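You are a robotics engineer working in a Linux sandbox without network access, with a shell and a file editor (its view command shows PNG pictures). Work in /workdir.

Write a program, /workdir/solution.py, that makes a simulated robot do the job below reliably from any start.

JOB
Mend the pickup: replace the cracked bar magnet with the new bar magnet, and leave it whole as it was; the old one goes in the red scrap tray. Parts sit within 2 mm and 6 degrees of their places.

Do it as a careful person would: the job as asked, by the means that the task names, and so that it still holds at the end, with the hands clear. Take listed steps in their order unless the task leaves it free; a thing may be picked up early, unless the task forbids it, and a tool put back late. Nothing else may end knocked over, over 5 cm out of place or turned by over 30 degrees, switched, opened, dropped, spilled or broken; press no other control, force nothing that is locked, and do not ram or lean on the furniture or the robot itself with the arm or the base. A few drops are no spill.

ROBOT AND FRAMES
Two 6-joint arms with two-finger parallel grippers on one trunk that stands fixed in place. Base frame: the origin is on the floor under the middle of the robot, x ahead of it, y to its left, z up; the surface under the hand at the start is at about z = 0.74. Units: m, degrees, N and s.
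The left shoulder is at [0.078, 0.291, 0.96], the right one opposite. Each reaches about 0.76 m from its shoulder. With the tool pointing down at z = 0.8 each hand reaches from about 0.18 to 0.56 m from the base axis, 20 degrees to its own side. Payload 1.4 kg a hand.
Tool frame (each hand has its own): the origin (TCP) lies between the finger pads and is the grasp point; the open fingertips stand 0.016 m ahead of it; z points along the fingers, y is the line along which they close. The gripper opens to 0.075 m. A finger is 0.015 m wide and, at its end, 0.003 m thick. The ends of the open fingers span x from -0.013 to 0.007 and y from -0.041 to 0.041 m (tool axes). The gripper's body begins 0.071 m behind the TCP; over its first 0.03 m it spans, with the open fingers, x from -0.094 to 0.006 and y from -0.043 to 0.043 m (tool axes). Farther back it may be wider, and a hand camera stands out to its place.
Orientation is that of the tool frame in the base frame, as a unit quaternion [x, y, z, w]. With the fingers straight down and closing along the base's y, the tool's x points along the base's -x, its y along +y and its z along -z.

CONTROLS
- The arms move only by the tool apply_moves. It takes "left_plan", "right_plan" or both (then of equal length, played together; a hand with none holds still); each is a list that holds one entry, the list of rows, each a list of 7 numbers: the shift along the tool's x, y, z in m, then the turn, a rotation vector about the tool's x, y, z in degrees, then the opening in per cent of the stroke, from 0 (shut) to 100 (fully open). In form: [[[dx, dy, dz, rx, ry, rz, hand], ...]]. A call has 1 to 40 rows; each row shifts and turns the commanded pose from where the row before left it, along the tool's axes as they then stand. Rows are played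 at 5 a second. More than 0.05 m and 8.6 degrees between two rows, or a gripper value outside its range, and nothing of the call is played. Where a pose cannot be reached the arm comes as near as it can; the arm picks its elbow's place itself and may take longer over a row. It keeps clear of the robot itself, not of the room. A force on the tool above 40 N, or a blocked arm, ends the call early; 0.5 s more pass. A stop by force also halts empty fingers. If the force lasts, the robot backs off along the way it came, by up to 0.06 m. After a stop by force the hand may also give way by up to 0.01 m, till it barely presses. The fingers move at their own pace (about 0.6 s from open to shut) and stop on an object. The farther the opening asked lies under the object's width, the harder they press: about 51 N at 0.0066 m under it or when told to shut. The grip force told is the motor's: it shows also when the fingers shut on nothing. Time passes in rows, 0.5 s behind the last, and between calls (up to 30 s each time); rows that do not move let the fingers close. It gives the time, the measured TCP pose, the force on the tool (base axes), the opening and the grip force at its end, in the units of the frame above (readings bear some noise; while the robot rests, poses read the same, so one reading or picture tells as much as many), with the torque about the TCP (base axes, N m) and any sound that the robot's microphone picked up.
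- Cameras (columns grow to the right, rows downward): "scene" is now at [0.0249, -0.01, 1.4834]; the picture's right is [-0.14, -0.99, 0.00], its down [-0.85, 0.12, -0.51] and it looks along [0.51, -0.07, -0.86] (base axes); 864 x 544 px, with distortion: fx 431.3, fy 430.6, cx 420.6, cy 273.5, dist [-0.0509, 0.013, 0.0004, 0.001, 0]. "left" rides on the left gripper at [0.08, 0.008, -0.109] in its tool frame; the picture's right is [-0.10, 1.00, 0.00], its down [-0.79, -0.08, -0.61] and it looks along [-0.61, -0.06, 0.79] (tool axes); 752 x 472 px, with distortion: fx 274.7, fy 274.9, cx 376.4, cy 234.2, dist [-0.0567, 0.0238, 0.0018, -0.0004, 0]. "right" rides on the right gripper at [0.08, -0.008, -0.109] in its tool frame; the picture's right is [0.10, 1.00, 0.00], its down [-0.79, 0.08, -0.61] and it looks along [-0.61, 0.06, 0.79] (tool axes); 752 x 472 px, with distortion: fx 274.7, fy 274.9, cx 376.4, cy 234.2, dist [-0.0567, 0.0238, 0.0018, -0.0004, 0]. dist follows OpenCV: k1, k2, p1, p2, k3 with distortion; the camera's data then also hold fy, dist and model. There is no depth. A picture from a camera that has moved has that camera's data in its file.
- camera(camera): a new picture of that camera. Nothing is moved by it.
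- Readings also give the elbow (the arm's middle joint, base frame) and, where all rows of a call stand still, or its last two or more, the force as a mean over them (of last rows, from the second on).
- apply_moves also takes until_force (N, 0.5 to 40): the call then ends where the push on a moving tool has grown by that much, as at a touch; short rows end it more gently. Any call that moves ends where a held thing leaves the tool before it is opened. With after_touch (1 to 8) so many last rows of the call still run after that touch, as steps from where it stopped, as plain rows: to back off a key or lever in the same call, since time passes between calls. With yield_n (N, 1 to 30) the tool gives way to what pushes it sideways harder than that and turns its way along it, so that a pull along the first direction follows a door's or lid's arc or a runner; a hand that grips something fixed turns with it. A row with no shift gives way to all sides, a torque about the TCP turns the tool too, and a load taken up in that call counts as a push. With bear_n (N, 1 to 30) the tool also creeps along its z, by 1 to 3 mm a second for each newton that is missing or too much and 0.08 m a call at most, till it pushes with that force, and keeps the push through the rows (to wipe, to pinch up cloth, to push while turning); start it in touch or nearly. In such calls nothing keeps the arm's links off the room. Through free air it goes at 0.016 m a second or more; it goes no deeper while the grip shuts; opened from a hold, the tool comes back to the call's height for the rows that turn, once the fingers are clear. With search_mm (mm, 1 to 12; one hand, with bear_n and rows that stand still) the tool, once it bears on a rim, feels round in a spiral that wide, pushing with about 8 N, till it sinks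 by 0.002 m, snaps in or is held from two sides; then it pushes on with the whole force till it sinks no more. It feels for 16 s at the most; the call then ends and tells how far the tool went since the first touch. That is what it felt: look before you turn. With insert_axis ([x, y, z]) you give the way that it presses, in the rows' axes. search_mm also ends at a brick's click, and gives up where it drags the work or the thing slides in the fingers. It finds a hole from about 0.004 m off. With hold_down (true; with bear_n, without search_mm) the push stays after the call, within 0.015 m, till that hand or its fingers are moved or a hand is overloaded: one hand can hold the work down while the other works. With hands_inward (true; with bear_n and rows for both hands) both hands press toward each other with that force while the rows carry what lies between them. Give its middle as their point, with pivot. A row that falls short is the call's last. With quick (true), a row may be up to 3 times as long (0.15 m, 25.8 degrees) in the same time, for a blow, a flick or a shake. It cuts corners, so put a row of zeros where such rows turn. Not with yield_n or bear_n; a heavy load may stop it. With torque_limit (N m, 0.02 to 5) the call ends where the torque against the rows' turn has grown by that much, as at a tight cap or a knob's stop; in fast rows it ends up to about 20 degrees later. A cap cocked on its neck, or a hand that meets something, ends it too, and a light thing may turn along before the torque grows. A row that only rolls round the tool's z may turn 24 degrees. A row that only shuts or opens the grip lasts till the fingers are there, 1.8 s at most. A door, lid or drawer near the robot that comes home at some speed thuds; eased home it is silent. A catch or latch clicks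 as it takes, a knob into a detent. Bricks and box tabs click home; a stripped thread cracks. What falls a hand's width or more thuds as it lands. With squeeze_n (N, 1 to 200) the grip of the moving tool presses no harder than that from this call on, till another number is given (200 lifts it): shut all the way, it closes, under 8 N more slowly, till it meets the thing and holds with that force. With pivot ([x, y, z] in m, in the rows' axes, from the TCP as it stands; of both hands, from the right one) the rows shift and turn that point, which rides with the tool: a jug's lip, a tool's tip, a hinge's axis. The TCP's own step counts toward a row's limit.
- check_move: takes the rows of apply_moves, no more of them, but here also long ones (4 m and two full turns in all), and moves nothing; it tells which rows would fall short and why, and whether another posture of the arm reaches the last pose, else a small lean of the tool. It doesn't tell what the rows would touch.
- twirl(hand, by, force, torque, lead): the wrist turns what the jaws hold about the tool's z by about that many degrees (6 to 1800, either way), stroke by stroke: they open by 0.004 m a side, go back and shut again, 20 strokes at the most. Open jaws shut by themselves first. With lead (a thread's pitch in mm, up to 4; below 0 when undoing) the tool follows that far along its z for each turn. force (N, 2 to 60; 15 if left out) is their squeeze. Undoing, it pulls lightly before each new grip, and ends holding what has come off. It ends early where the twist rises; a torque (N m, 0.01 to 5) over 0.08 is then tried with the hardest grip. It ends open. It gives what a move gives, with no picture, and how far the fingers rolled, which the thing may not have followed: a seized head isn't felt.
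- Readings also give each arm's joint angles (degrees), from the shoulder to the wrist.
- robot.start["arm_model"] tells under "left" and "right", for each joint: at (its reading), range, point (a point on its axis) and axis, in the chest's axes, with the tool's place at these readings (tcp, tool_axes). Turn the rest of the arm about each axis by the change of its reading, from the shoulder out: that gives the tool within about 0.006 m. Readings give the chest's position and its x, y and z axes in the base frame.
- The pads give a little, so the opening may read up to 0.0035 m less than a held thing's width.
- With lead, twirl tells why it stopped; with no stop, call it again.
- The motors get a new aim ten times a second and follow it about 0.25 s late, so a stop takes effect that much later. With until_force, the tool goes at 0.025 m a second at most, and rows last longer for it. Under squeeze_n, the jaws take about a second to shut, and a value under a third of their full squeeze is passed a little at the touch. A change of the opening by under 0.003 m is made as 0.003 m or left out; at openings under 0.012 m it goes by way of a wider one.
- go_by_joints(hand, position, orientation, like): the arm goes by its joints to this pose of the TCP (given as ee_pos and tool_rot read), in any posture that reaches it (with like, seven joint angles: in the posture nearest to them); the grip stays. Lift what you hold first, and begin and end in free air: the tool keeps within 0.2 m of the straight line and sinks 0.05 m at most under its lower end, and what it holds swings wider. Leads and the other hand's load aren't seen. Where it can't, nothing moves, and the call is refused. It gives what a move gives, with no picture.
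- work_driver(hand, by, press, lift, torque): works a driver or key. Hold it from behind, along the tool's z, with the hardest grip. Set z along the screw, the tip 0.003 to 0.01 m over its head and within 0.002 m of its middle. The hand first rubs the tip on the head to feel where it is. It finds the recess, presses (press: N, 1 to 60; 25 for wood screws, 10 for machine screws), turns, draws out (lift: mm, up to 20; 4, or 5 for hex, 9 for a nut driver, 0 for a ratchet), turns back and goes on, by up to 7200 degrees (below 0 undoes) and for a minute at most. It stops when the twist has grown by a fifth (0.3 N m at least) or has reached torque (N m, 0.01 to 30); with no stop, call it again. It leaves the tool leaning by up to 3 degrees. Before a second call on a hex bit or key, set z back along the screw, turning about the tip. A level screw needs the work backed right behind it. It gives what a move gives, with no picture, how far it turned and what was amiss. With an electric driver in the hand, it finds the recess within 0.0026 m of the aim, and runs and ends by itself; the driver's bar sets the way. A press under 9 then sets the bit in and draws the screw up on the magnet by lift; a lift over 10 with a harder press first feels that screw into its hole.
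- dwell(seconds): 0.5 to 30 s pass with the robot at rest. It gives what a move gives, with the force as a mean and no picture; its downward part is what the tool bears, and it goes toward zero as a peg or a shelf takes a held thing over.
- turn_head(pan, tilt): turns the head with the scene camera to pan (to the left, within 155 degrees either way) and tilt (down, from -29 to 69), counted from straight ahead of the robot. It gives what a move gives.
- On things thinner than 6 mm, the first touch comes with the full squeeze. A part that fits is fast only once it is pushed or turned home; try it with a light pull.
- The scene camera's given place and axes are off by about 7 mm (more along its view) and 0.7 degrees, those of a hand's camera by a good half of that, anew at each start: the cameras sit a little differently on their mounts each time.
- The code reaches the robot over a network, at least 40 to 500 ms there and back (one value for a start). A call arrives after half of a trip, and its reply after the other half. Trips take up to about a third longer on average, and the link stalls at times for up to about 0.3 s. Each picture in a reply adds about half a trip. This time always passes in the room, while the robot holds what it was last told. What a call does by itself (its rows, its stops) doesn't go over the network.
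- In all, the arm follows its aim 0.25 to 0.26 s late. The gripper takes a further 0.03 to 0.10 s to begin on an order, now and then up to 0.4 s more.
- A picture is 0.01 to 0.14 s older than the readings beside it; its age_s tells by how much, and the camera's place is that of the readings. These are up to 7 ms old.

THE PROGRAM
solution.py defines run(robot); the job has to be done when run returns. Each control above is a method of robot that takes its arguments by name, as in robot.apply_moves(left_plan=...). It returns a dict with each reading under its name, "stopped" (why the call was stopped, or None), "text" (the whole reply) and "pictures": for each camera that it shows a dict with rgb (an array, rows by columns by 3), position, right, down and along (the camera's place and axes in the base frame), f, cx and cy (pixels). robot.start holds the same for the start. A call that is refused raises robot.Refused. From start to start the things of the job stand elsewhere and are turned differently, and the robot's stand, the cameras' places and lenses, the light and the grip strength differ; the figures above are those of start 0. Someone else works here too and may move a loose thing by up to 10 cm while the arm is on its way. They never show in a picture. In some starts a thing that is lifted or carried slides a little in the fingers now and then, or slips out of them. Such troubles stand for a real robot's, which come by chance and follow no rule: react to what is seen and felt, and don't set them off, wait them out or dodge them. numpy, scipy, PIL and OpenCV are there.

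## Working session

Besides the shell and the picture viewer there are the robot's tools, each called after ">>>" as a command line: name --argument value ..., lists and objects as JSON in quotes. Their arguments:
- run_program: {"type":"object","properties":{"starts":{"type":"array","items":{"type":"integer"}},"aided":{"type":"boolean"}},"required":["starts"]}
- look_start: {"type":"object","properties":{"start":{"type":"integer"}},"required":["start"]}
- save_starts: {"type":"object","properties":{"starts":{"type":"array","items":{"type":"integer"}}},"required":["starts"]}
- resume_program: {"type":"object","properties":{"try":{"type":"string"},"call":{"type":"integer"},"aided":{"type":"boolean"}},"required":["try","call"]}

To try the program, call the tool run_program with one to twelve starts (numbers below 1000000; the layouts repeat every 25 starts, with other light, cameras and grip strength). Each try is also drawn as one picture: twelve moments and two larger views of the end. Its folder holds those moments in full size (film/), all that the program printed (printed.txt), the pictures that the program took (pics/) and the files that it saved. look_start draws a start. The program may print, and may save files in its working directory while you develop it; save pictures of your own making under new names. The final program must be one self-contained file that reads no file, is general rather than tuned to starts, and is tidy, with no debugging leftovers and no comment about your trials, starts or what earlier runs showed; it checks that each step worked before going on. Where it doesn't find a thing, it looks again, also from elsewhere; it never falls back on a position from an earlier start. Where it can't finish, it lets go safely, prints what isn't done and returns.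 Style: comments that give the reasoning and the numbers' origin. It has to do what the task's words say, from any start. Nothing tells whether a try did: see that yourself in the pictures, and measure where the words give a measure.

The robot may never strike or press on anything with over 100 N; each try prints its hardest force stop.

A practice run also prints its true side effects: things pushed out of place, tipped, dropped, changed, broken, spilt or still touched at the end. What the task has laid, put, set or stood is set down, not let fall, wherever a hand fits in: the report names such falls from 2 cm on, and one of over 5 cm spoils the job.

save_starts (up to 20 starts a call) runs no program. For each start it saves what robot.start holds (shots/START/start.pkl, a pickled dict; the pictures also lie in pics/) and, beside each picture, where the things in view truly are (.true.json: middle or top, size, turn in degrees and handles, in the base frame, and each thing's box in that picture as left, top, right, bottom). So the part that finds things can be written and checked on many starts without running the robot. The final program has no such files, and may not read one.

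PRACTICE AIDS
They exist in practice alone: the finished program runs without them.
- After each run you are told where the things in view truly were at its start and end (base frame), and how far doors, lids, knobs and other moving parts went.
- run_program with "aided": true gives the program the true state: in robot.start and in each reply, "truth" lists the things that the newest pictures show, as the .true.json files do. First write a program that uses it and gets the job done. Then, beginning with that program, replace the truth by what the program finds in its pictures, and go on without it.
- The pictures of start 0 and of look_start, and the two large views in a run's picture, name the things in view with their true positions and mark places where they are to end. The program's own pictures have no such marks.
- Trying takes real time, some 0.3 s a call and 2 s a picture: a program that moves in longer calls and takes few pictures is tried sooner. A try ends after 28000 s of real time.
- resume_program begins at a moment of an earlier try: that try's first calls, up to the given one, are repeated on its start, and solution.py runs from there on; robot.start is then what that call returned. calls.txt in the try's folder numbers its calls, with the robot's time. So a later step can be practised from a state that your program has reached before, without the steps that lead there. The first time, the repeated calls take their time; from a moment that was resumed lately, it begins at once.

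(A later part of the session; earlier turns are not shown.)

```bash
cd /workdir; cat dev/hook.py dev/fake.py dev/p2.py dev/st.py dev/d8.py mk.sh sm.sh lg.sh; cat dev/u.py; cat src_v6/f_bench.py
```

```text
# ======== development hook
import pickle as _pk, traceback as _tb, time as _time
_F=open('log.txt','w');_FITS=[];_TR={};_S=dict(n=0,t=0,pic=None)
def _v(x): return ' '.join('%5.1f'%v for v in x)
def _md(M): return _v(twist(M)/spread(1,1,1,1,1,1))
def _say(*a): print('%3d %5.0f'%(_S['n'],_S['t']),*a,file=_F,flush=True)
def _nm(sh):
    for n,s in [*SHAPES.items(),('heldcover',HELD_COVER),('tray',TRAY_OUTLINE),*((f'P{k}',p) for k,p in enumerate(PICKUP))]:
        if s is sh: return n.split()[-1]
    return 'fingers'
class _Robot:
    def __init__(s,r): s.r=r;s.start=r.start;s.Refused=r.Refused
    def __getattr__(s,k):
        f=getattr(s.r,k)
        def g(**kw):
            o=f(**kw);_S['n']+=1;_S['t']=o.get('t',_S['t'])
            if k=='camera':_S['pic']='%03d_%s'%(_S['n'],kw['camera'])
            if k=='camera' and o.get('truth'):
                T=o['truth'];T=T['things'] if isinstance(T,dict) else T
                _S['truth']={t['name']:t for t in T if 'centre' in t};_TR[_S['n']]=_S['truth']
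            for l in o['text'].split('\n'):
                if l.startswith('heard') or 'leant' in l or 'reach' in l or 'short' in l:_say('   ',l)
            if o.get('stopped'):_say('    STOP',o['stopped'],o['left_ee_pos'],o['right_ee_pos'])
            return o
        return g
def _true(name):
    t=_S.get('truth',{}).get({NEW:'new bar magnet',CRACKED:'cracked bar magnet','bobbin':'wound bobbin','cover':'pickup cover'}[name])
    if not t:return ''
    return 'TRUE %.1f %.1f z %.1f yaw %.1f tilt %.1f'%(*np.multiply(t['centre'],1000)-(0,0,740),t['yaw'],t['tilt'])
_loc=Picture.locate
def _locate(s,shape,expected,doubt,*a):
    r=_loc(s,shape,expected,doubt,*a)
    if s.size[0]<800 and _S.get('quiet')!=1:
        _say('      see %-7s %.2f'%(_nm(shape),r[1]),_md(inv(expected)@r[0]))
    _FITS.append((_S['pic'],_nm(shape),expected,r[0],r[1],s.pose,[(x.pieces,p,m) for x,p,m in s.in_front],shape.pieces if _nm(shape)=='fingers' else None))
    return r
Picture.locate=_locate
def _wrap(cls,k,show):
    f=getattr(cls,k)
    def g(s,*a,**kw):
        t=show(s,*a,**kw)
        if t:_say(t)
        return f(s,*a,**kw)
    setattr(cls,k,g)
def _after(cls,k,show):
    f=getattr(cls,k)
    def g(s,*a,**kw):
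        r=f(s,*a,**kw);_say(show(s,r,*a,**kw));return r
    setattr(cls,k,g)
def _mv(k):
    f=getattr(Arm,k)
    def g(s,goal,*a,**kw):
        p=s.pose;n=_S.get('mv',0);f(s,goal,*a,**kw);q=s.pose
        if _S.get('mv',0)!=n:return
        _S['mv']=n+1
        _say('    %-5s'%k,_v(1000*(goal-p)[:3,3]),'|',_v(twist(goal@inv(p))[3:]/DEG),' left',_v(1000*(goal-q)[:3,3]),'|',_v(twist(goal@inv(q))[3:]/DEG),' F',_v(s.reply[s.hand+'_wrist_force']))
    setattr(Arm,k,g)
_mv('move');_mv('nudge')
_sh=Job.see_held
def _see_held(J,arm,*a):
    h=J.held[2];q=_S.get('quiet');_S['quiet']=1
    try:r=_sh(J,arm,*a)
    finally:_S['quiet']=q
    if np.abs(twist(inv(h)@J.held[2])/spread(.6,.6,.6,1.5,1.5,1.5)).max()>1:_say('      SLID',_md(inv(h)@J.held[2]),'%.2f'%_FITS[-1][4],_true(J.held[0]))
    return r
Job.see_held=_see_held
_wrap(Job,'pick',lambda s,n,g:f'PICK {n} {g.arm.hand} lean {g.lean/DEG:.0f} ends {g.by_ends} at {_md(s.bench.place[n])}')
_wrap(Job,'lay_down',lambda s,g:f'LAY {_md(g)}')
_wrap(Job,'insert',lambda s,g:'INSERT')
_wrap(Job,'travel',lambda s,a,g:f'  travel {a.hand} err {_md(a.error)}')
_after(Job,'landed',lambda s,r,n,p:f'  LANDED {_md(inv(p)@s.held[1].arm.pose@s.held[2])} {_true(n)}')
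_st=Job.steer
def _steer(arm,look,goal,entry,aside):
    o=[]
    def lk():
        q=_S.get('quiet');_S['quiet']=1
        try:g=look()
        finally:_S['quiet']=q
        gate=raised(g,entry);h=arm.pose[2,3]-gate[2,3];d=(arm.pose-arm.slanted(gate,h))[:2,3]/MM;u=g[:2,3]-arm.pivots[0,:2];u/=norm(u)
        o.append('%.1f %.1f h%.0f y%.1f'%(d@u,u[0]*d[1]-u[1]*d[0],h/MM,twist(arm.pose@inv(g))[5]/DEG));_S['g']=g;return g
    try:return _st(arm,lk,goal,entry,aside)
    finally:_say('  steer',' | '.join(o),' m%.2f'%_FITS[-1][4],'tilt',_v(twist(arm.pose@inv(_S['g']))[3:5]/DEG),'elbow %.0f'%arm.angles[2])
Job.steer=staticmethod(_steer)
_after(Job,'survey',lambda s,r:'ODD '+'; '.join(n+' '+_true(n) for n in (NEW,CRACKED,'bobbin','cover') if _true(n) and not _true(n).endswith('tilt 0.0')))
_after(Job,'survey',lambda s,r:'SURVEY '+'; '.join('%s %.0f %.0f %.0f'%(n,*1000*p[:2,3],heading(p)/DEG) for n,p in s.bench.place.items()))
_after(Arm,'set_opening',lambda s,r,o,**k:'  grip %.1f -> %.1f'%(1000*o,1000*s.opening))
_ti=Trouble.__init__
def _tinit(s,*a): _ti(s,*a);_say('TROUBLE',*a);print(_S['n'],str(a[0])[:30],str(a[0])[55:75])
Trouble.__init__=_tinit
def _enc(J,x):
    if isinstance(x,Grasp):return ('G',[k for k,v in enumerate(LAYERS) if v[0] is x.shape][0],J.bench.grasps[x.shape].index(x) if x in J.bench.grasps[x.shape] else None)
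    if isinstance(x,tuple):return ('T',*[_enc(J,v) for v in x])
    return x
def _dec(J,x):
    if isinstance(x,tuple):return J.bench.grasps[LAYERS[x[1]][0]][x[2]] if x[0]=='G' else tuple(_dec(J,v) for v in x[1:])
    return x
_ST={}
def _saver(k):
    f=getattr(Job,k)
    def g(J,*a):
        _ST.setdefault(_S['n'],_pk.dumps(dict(fn=k,args=_enc(J,a),job={n:_enc(J,v) for n,v in J.__dict__.items() if n not in('robot','arms','bench')},arms=[{n:v for n,v in A.__dict__.items() if n not in('robot','reply')} for A in J.arms],bench={n:(v.astype(np.float16) if n=='room' else v) for n,v in J.bench.__dict__.items() if n not in('arms','grasps')})))
        return f(J,*a)
    setattr(Job,k,g)
for _k in('transfer','insert','lay_down','recover'):_saver(_k)
def _restore(robot):
    import base64,zlib
    D=_pk.loads(zlib.decompress(base64.b64decode(_RESUME)));J=Job.__new__(Job);J.robot=robot;J.arms=[]
    for d in D['arms']:
        A=Arm.__new__(Arm);A.__dict__.update(d);A.robot=robot;A.reply=robot.start;J.arms.append(A)
    J.bench=Bench(J.arms);J.bench.__dict__.update(D['bench']);J.bench.room=J.bench.room.astype(np.float32)
    J.__dict__.update({n:_dec(J,v) for n,v in D['job'].items()});_S['n']=_CALL
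    return J,D['fn'],_dec(J,D['args'])
def _resumed(robot):
    J,fn,a=_restore(robot)
    try:getattr(J,fn)(*a)
    except Trouble:
        if not _GO_ON:return
        J.recover()
    if _GO_ON:Job.begin=lambda s:0;J.work()
_RESUME=None
_run=run
def run(robot):
    try: (_resumed if _RESUME else _run)(_Robot(robot))
    except Exception as e:
        _F.write(_tb.format_exc());print('EXC',repr(e))
    finally:
        _say('END cpu %.0f'%_time.process_time());_pk.dump(_FITS,open('fits.pkl','wb'));_F.close();_pk.dump(_TR,open('truth.pkl','wb'))
        import zlib;_pk.dump({k:zlib.compress(v) for k,v in _ST.items()},open('states.pkl','wb'))

# ---- dev: drop the held part on the way (open the fingers), as a stand-in for a slip
_FK=dict(n=0,at=None,d=None,rng=None,J=None,seen=set())
_pick0=Job.pick
def _pick1(J,name,grasp):
    _FK['at']=None;_pick0(J,name,grasp)
    if _FK['rng'] is None:_FK['rng']=np.random.default_rng(int(abs(J.robot.start['left_ee_pos'][0]*1e4+J.robot.start['pictures']['scene']['f']*1e3))+_SEED)
    key=(name,J.bench.over_pickup(J.bench.place[name]))
    if key not in _FK['seen'] and _FK['rng'].random()<_PROB(*key):
        _FK.update(at=grasp.arm.reading[:2,3].copy(),d=_FK['rng'].uniform(*_DIST),J=J)
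    _FK['seen'].add(key)
Job.pick=_pick1
_play0=Arm.play
def _play1(A,aims,**kw):
    if _FK['at'] is not None and _FK['J'].held and not kw:
        far=[k for k,q in enumerate(aims) if norm(A.forward(q)[0][:2,3]-_FK['at'])>_FK['d']]
        if far:
            k=far[0];aims=aims[:k+2];_FK['at']=None;name,g,_=_FK['J'].held
            poses=[A.forward(q)[0] for q in [A.aim,*aims]]
            rows=[[*(twist(inv(a)@b)/(1,1,1,DEG,DEG,DEG)).tolist(),A.grip if i<k-1 else (g.width+.008)/.075*100] for i,(a,b) in enumerate(zip(poses,poses[1:]))]
            A.read(A.robot.apply_moves(**{A.hand+'_plan':[rows+[[0]*6+[rows[-1][6]]]*2+[[0]*7]*3]}));A.aim=aims[-1].copy()
            _say('FAKE SLIP',name,'%.0f'%(1000*_FK['d']));_FK['n']+=1
            raise Trouble('the held thing left the tool (fake)')
    _play0(A,aims,**kw)
Arm.play=_play1
_SEED=0;_PROB=lambda name,seated:1.0*seated;_DIST=(.02,.08)
# kinematic dry run of the whole job
exec(open('/workdir/dev/u.py').read())
class Rb: pass
r=Rb();r.start=pickle.load(open('shots/0/start.pkl','rb'))
arms=[Arm(r,'left'),Arm(r,'right')];B=Bench(arms)
N={'pickup cover':'pickup','pickup leaflet':'leaflet','red scrap tray':'tray','magnet rest':'rest','new bar magnet':NEW}
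J=Job.__new__(Job);J.bench=B;J.arms=arms;low=[1,1,'']
def follow(a,way,contact=False):
    for q in list(way)[::2]+[way[-1]]:
        P=a.forward(q)[0];pts=apply(P,np.r_[H,apply(a.motor(q),MOTOR.points[::4])])
        for k,n in enumerate(('sill','leaflet')):
            if n in B.place:low[k]=min(low[k],SHAPES[n].distance(apply(inv(B.place[n]),pts)))
    a.angles=np.array(way[-1]);a.reading=a.forward(a.angles)[0]
H=whole_hand(.03).points[::4]
Arm.follow=follow;Arm.sink=lambda a,g,e,d:a.nudge(g);Arm.relax=lambda a:0
def so(a,o,**k):a.opening=o or J.g.width
Arm.set_opening=so
class P:
    in_front=[]
    def locate(s,sh,e,*a):return e,1
Arm.look=lambda a:P();Job.sight=lambda J,a,p,n,d:J.sighted.add((a.hand,n));Job.see_held=lambda *a:0;Job.press_home=lambda *a:0
rng=np.random.default_rng(1)
for s in map(int,sys.argv[1:]) if sys.argv[1:] else range(25):
    T=truth(s);B.seated=[CRACKED,'bobbin','cover'];B.place={N[n]:flat(*t['centre'][:2],t['yaw']*DEG) for n,t in T.items() if n in N}
    if 'leaflet' in B.place:B.place['leaflet']=B.place['leaflet']@frame((0,-.0765,0))
    B.place['sill']=B.place['pickup'];B.place['body']=np.eye(4);J.held=None;J.sighted=set()
    for n in B.seated:B.place[n]=B.seat(n)
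    c=np.indices(Survey.SIZE).reshape(2,-1).T*Survey.CELL+Survey.ORIGIN;q=apply(inv(B.place['pickup']),np.c_[c,0*c[:,0]])
    B.room=np.minimum(np.minimum(q[:,1]+.19,.3-q[:,1]),.5-np.abs(q[:,0]-.1)).reshape(Survey.SIZE).clip(0);B.room[-25:]=0;B.room[:25]=0;B.room[:,:25]=0;B.room[:,-25:]=0
    o='';t0=time.time()
    for a in arms:a.opening=.075;a.follow([a.reach(J.aside(a))])
    pl=Bench.plan
    def plan(*st):
        global o
        g,G=pl(B,*st);n=st[0];J.g=g
        o+='|%s %s%d%s %.0f+%.0f'%(n[:3],g.arm.hand[0],round(g.lean/DEG),'E'*g.by_ends,B.effort(n,g,B.place[n]),B.effort(n,g,G));return g,G
    B.plan=plan
    for k in range(12):
        st=J.next_step();low[:2]=1,1
        if not st:break
        try:J.transfer(*st)
        except Trouble as e:o+=' TROUBLE %s'%e;break
        o+=''.join(' %s%.0f'%(c,1000*v) for c,v in zip('SL',low) if v<.02)
    print(s,o,'%.0fs'%(time.time()-t0),flush=True)
exec(open('/workdir/dev/u.py').read())
import zlib
def state(run,call):
    D=pickle.loads(zlib.decompress(pickle.load(open(f'/workdir/runs/{run}/states.pkl','rb'))[call]));arms=[]
    for d in D['arms']:A=Arm.__new__(Arm);A.__dict__.update(d);arms.append(A)
    B=Bench(arms);B.__dict__.update(D['bench']);B.room=B.room.astype(np.float32);return arms,B
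exec(open('/workdir/dev/u.py').read())
ims=[]
for s in S10:
    L=pickle.load(open(f'runs/010_start{s}/log.pkl','rb'));t0=time.time()
    e=[e for e in L if e[0]=='pic'][0];p=Picture(e[3]);T=truth(s);V=Survey(p);it=[];o=''
    lo=p.locate
    def spy(*a):
        r=lo(*a);Q.append(r[1]);return r
    p.locate=spy
    for n,sh,m in(('pickup cover',PICKUP[3],V.other&~V.red),('pickup leaflet',LEAFLET,V.other),('red scrap tray',TRAY_OUTLINE,V.red),('magnet rest',REST,V.pale),('c',COVER,V.pale),('b',BOBBIN,V.dark),('new bar magnet',MAGNET,V.dark),('m',MAGNET,V.dark)):
        Q=[];M=V.find(sh,m);o+=' |%s %s'%(n.split()[-1][:4],','.join('%d'%(100*q) for q in Q))
        if M is None:continue
        it.append((sh,M))
        if n not in T:o+=' FALSE';continue
        if sh is LEAFLET:M=M@frame((0,.0765,0))
        o+=' (%d %d %.0f)'%(*(1000*(M[:2,3]-T[n]['centre'][:2])),(heading(M)/DEG-T[n]['yaw']+90)%180-90)
    print(s,o,'%.1fs'%(time.time()-t0))
    p.rgb=p.rgb*.6+100*np.dstack([V.red|V.pale,V.pale,V.dark])+30*V.top[...,None]
    if s in(1,7,11,19,22,24):ims.append(draw(p,it,(30,20,830,520),1))
sheet(ims,2)
cd /workdir; cat src/*.py dev/hook.py > solution.py
if [ -n "$1" ]; then python3 -c "
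import pickle,base64;S=pickle.load(open('runs/$1/states.pkl','rb'))
if $2 not in S:print(sorted(S))
print('_RESUME=%r;_CALL=$2;_GO_ON=${3:-0}'%base64.b64encode(S[$2]),file=open('solution.py','a'))"; fi
[ -n "$4" ] && cat $4 >> solution.py
python3 -c "import ast;ast.parse(open('solution.py').read())"
# sm.sh run-number : one block per start
for d in $(ls -d runs/$1_* | sort -t t -k3 -n); do echo "== $d"; grep -a 'PICK\|LANDED\|heard\|TROUBLE\|Error' $d/log.txt | python3 -c "
import sys,re
o=''
for l in sys.stdin:
    w=l.split()
    if 'PICK' in l:o+=' |%s %s %s'%(w[0],w[3][:3],'r' if ' right ' in l else '')
    elif 'LANDED' in l:o+=' [%s,%s,%s]'%tuple(w[3:6])
    elif 'heard' in l:o+=' '+w[-1].upper()
    else:o+=' !'+w[0]
print(o)"; done
# lg.sh [run-glob] [from-line] : compact log
r=${1:-$(ls -d runs/* | tail -1 | cut -d/ -f2)}
grep -v 'move \|nudge \|travel \|grip ' runs/$r/log.txt | grep -v '  see ' | sed 's/\.0 / /g;s/  */ /g' | tail -n +${2:-1} | cut -c1-230
import sys,glob,json,pickle,time,os
import numpy as np,cv2
np.set_printoptions(precision=2,suppress=True,linewidth=220,formatter={'float':lambda x:'%6.2f'%x})
for f in sorted(glob.glob('/workdir/src/*.py')): exec(compile(open(f).read(),f,'exec'))
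def loadpic(f):
    d=json.load(open(f[:-4]+'.json'));d['rgb']=cv2.imread(f)[:,:,::-1].copy();return d
def draw(pic,items,crop=(215,0,535,280),z=3,txt=''):
    im=cv2.resize(np.clip(pic.rgb[crop[1]:crop[3],crop[0]:crop[2]],0,255).astype(np.uint8),None,fx=z,fy=z,interpolation=cv2.INTER_CUBIC)
    for k,(B,M) in enumerate(items):
        for u in (pic.project(M,pic.visible_edges(B,M)[0])-crop[:2]+.5)*z-.5:
            if np.abs(u).max()<1e4: cv2.circle(im,(int(u[0]*16),int(u[1]*16)),13,[(255,0,255),(0,255,0),(0,0,255),(255,255,0)][k%4],-1,cv2.LINE_AA,4)
    cv2.putText(im,txt,(4,14),0,.5,(255,255,255),1)
    return im
def sheet(ims,cols,f='/workdir/pics/m1.png'):
    h=max(m.shape[0] for m in ims);w=max(m.shape[1] for m in ims);W=np.zeros((h*((len(ims)+cols-1)//cols),w*cols,3),np.uint8)
    for i,m in enumerate(ims):W[i//cols*h:i//cols*h+m.shape[0],i%cols*w:i%cols*w+m.shape[1]]=m
    cv2.imwrite(f,W[:,:,::-1])
def mmdeg(M): return twist(M)/spread(1,1,1,1,1,1)
S10=[1,2,7,8,11,13,17,19,21,22,23,24]
def toolpose(e):
    M=np.eye(4);M[:3,:3]=e[5];M[:3,3]=e[4];return M
def calibrate(D,keys,groups,reaches,lam=.1,verbose=True):
    """groups: list of dict(pose, expected, doubt, views=[(pic, make(D)->Shape, cachekey)])"""
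    x0=np.array([D[k] for k in keys],float);x=x0.copy();nx=len(x);lam=np.array([lam.get(k,.1) if isinstance(lam,dict) else lam for k in keys])
    for r in reaches:
        D={**D,**dict(zip(keys,x))};cache={};H=np.zeros((nx+6*len(groups),)*2);g=np.zeros(len(H));E=[]
        for j,G in enumerate(groups):
            M=G['pose'];s=slice(nx+6*j,nx+6*j+6)
            for p,mk,ck in G['views']:
                if ck not in cache:
                    B=mk(D);dP=[]
                    for k in keys:
                        for h in(-.003,.003):
                            B2=mk({**D,k:D[k]+h})
                            if len(B2.points)==len(B.points):dP.append((B2.points-B.points)/h);break
                        else: dP.append(0*B.points)
                    cache[ck]=B,np.array(dP),{tuple(q):i for i,q in enumerate(B.points)}
                B,dP,ix=cache[ck];P,A=p.visible_edges(B,M)
                if len(P)<15:continue
                i=[ix[tuple(q)] for q in P];u,n=p.edge_normals(M,P,A);q,w=p.nearest_edges(u,n,r);f=lambda M,X:((p.project(M,X)-q)*n).sum(1);e=f(M,P)
                J=np.array([(f(M,P+.01*dP[a][i])-e)/.01 for a in range(nx)]+[(f(M@frame(d[:3],d[3:]),P)-e)/1e-5 for d in np.eye(6)*1e-5]).T
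                W=w/(1+(e/(.3*r))**2);id_=np.r_[np.arange(nx),np.arange(s.start,s.stop)]
                H[np.ix_(id_,id_)]+=J.T@(J*W[:,None]);g[id_]+=J.T@(W*e);E+=list(e[w>.5])
            H[s,s]+=np.diag(G['doubt']**-2);g[s]+=twist(inv(G['expected'])@M)*G['doubt']**-2
        H[:nx,:nx]+=np.diag(lam);g[:nx]+=lam*(x-x0);d=-np.linalg.solve(H,g);x=x+d[:nx]
        for j,G in enumerate(groups):G['pose']=G['pose']@frame(d[nx+6*j:][:3],d[nx+6*j+3:][:3])
    if verbose:print({k:round(float(v),2) for k,v in zip(keys,x)},round(float(np.median(np.abs(E))),3))
    return {**D,**dict(zip(keys,x))}
def truth(s):
    T={}
    for k in (s%25,s%25+25):
        for f in glob.glob(f'/workdir/shots/{k}/pics/*.true.json'):
            for t in json.load(open(f))['things']:
                if 'centre' in t: T[t['name']]=t
    return T
# ---------------------------------------------------------------- what is where, and how to get at it

CRACKED, NEW = "cracked magnet", "new magnet"
SHAPES = {"leaflet": LEAFLET, "tray": TRAY, "rest": REST, "sill": SILL, "body": BODY,
          "cover": COVER, "bobbin": BOBBIN, CRACKED: MAGNET, NEW: MAGNET}


class Grasp:
    """One way to hold a part: with which arm, and the tool's pose in the part's frame."""

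    # How high over a part's underside the fingertips stay: they go right down for the thin magnet,
    # and for the bobbin, so as to hold both its flanges.
    TIPS = {MAGNET: 0.7 * MM, BOBBIN: 0.7 * MM, COVER: 9 * MM}

    def __init__(self, arm, shape, quarter, lean):
        self.arm, self.shape, self.lean, self.by_ends = arm, shape, lean, quarter % 2 == 1
        # A fingertip's lowest corner lies 16 mm ahead of the TCP and 6.4 mm toward the camera.
        height = self.TIPS[shape] + 16 * MM * np.cos(lean) + 6.4 * MM * np.sin(lean)
        self.pose = frame(turn=(0, 0, quarter * np.pi / 2)) @ tool_pose((-10 * MM * np.sin(lean), 0, height), 0, lean)
        self.looks = HELD_COVER if shape is COVER else shape
        self.width = 2 * shape.size[0 if self.by_ends else 1]
        # Round the magnet the fingers open only so far that their tips stay over the 30 mm baseplate.
        self.opening = self.width + (9 if shape is MAGNET else 14) * MM
        # Flat pads leave a part free only to slide along them and to turn about their common axis.
        self.free = np.array((0, 1, 1, 1, 0, 0) if self.by_ends else (1, 0, 1, 0, 1, 0))
        self.slide = np.where(self.free, spread(*[1.5] * 6), spread(0.25, 0.25, 0.25, 0.4, 0.4, 0.4))
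        self.outline = whole_hand(self.opening).points[::4]


class Bench:
    """The places of all things, and plans to move a part among them."""

    def __init__(self, arms):
        self.arms = arms
        self.place = {"body": np.eye(4)}
        self.seated = [CRACKED, "bobbin", "cover"]  # the parts in the pickup, from the bottom up
        self.room = None  # a map of how far the bare table reaches round each spot
        self.grasps = {shape: [Grasp(arm, shape, quarter, lean * DEG) for arm in arms
                               for quarter in range(0, 4, 1 if shape is MAGNET else 2) for lean in range(10, 46, 5)]
                       for shape, _ in LAYERS}

    def shape(self, name):
        return PICKUP[len(self.seated)] if name == "pickup" else SHAPES[name]

    def seat(self, name):
        return raised(self.place["pickup"], dict(LAYERS)[SHAPES[name]])

    def in_tray(self, pose):
        return bool((np.abs((inv(self.place["tray"]) @ pose)[:2, 3]) < TRAY.size[:2]).all())

    def over_pickup(self, pose):
        return bool((np.abs((inv(self.place["pickup"]) @ pose)[:2, 3]) < PICKUP[0].size[:2]).all())

    def others(self, *names):
        """The shape and pose of each thing but the named ones; seated parts count with the pickup."""
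        return [(self.shape(name), pose) for name, pose in self.place.items()
                if name not in names and name not in self.seated]

    def gap(self, points, *names):
        """The least distance of these points from the things but the named ones."""
        return min(shape.distance(apply(inv(pose), points)) for shape, pose in self.others(*names))

    def effort(self, name, grasp, pose):
        """How awkward it is to take or leave the part at this pose; infinite if it cannot be done."""
        tool = pose @ grasp.pose
        angles = grasp.arm.reach(tool)
        nested = self.over_pickup(pose)
        if angles is None or (nested and grasp.by_ends):
            return np.inf
        spare = np.abs(grasp.arm.limits - angles[:, None]).min()
        outline = apply(tool, grasp.outline)
        motor = apply(tool @ grasp.arm.motor(angles), MOTOR.points[::4])
        gap = min(self.gap(outline[outline[:, 2] > pose[2, 3] + 4 * MM], name, "pickup" if nested else name),
                  # The wrist also has to get there from above, and its place is known half as well.
                  self.gap(np.r_[motor, motor + (0, 0, 0.05)], name) / 2)
        # The hand's seen pose may yet differ by some degrees and millimetres from the planned one.
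        if spare < 8 or angles[2] < 33 or gap < 3 * MM:
            return np.inf
        # An elbow that is bent by less than 55 degrees moves the hand unevenly.
        return (max(grasp.lean / DEG / 10, grasp.lean / DEG / 3 - 7) + max(0, 55 - angles[2]) / 4 + max(0, 20 - spare) / 4
                + max(0, 0.02 - gap) / (3 * MM) + 3 * grasp.by_ends)

    def options(self, name, poses, grasps=None):
        """For each grasp that serves at one of these poses: the least effort, and that pose; easiest first."""
        found = {}
        for grasp in self.grasps[SHAPES[name]] if grasps is None else grasps:
            effort, pose = min(((self.effort(name, grasp, pose), pose) for pose in poses), key=lambda e: e[0])
            if effort < np.inf:
                found[grasp] = effort, pose
        return dict(sorted(found.items(), key=lambda item: item[1][0]))

    def free_spots(self, name, near, yaw, apart=10):
        """Poses on the table that leave room for the fingers round the part, the nearest first.

        They lie so many cells of the map apart."""
        shape = SHAPES[name]
        rim = apply(frame(turn=(0, 0, yaw)), ring(*shape.size[:2] / MM, 3, shape.size[1] / MM))
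        rim = np.r_[rim, (rim + np.roll(rim, 1, 0)) / 2]
        cells = np.argwhere(self.room[::apart, ::apart] > 0.045) * apart * Survey.CELL + Survey.ORIGIN
        for x, y in cells[norm(cells - near, axis=1).argsort()]:
            points = rim + (x, y, TABLE)
            room = self.room[tuple(((points[:, :2] - Survey.ORIGIN) / Survey.CELL).astype(int).T)]
            if room.min() > 0.03 and self.gap(points, name) > (0.028 if shape is MAGNET else 0.035):
                yield flat(x, y, yaw)

    def plan(self, name, target, held=None):
        """The grasp and the goal for moving a part to the "pickup", the "tray" or the "table".

        Where no grasp serves well at both ends, the goal is a spot on the table from which one does."""
        pose = self.place[name]
        takes = {held: (0, pose)} if held else self.options(name, [pose])
        if target == "pickup":  # only the magnet is the same either way round
            goals = [self.seat(name) @ frame(turn=(0, 0, a)) for a in ((0, np.pi) if name == NEW else (0,))]
        elif target == "tray":
            goals = [raised(self.place["tray"], 4 * MM) @ frame(turn=(0, 0, a)) for a in np.arange(8) * np.pi / 4]
        else:  # toward the arm's own side, so that the middle stays free for passing things between the hands
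            near = pose[:2, 3] + (-0.08, 0.12 if all(g.arm.hand == "left" for g in list(takes)[:1]) else -0.12)
            goals = list(islice((spot for spot in self.free_spots(name, near, heading(pose))
                                 if any(self.effort(name, grasp, spot) < 5 for grasp in takes)), 6))
        leaves = self.options(name, goals) if goals else {}
        plans = [(takes[grasp][0] + leaves[grasp][0], grasp, leaves[grasp][1]) for grasp in takes if grasp in leaves]
        if not any(effort < 9 for effort, _, _ in plans):
            plans += self.relays(name, takes, leaves)
        if not plans:
            raise Trouble(f"neither hand can bring the {name} to the {target}")
        return min(plans, key=lambda plan: plan[0])[1:]

    def relays(self, name, takes, leaves):
        """Plans that lay the part down on the way, where both arms reach well, to take it anew."""
        takes, leaves = ({grasp: options[grasp][0] for grasp in list(options)[:8]} for options in (takes, leaves))
        plans = []
        for yaw in np.arange(8) * np.pi / 4:
            for spot in islice(self.free_spots(name, np.array([0.38, 0.0]), yaw, 15), 12):
                there = self.options(name, [spot], [*takes, *leaves])
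                onward = min((leaves[grasp] + there[grasp][0] for grasp in leaves if grasp in there), default=None)
                plans += [(takes[grasp] + there[grasp][0] + onward, grasp, spot)
                          for grasp in takes if grasp in there and onward is not None]
        return plans

    def route(self, arm, goal, outline, *names):
        """The ways up, across and down to the goal, as low as the things in between allow.

        The way across may bow toward the robot, to keep the wrist off the sill."""
        best, widest = None, 2 * MM
        for height in np.arange(0.02, 0.2, 0.01):
            start, end = (raised(pose, max(0, TABLE + height - apply(pose, outline)[:, 2].min()))
                          for pose in (arm.pose, goal))
            up, last = arm.line(arm.pose, start, arm.angles), arm.reach(end)
            down = None if up is None or last is None else arm.line(end, goal, last)
            if down is None:
                continue
            straight = np.linspace(up[-1], last, 4 + int(np.abs(last - up[-1]).max() / 2))
            bow = np.sin(np.linspace(0, np.pi, len(straight)))[:, None] * (0, -5, 8, -3, 0, 0)
            for across in (straight, straight + bow):
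                swept = np.vstack([apply(arm.corrected(arm.forward(angles)[0]),
                                         np.r_[outline, apply(arm.motor(angles), MOTOR.points[::4])])
                                   for angles in across])
                gap = min(swept[:, 2].min() - TABLE, self.gap(swept[swept[:, 2] < TABLE + 0.3], *names))
                if gap > widest:
                    best, widest = [way for way in (up, across, down) if len(way) > 1], gap + 0.5 * MM
                if gap > 0.015:  # on its way the arm strays by up to about a centimetre
                    return best
        if best is None:
            raise Trouble(f"there is no clear way for the {arm.hand} hand")
        return best
```

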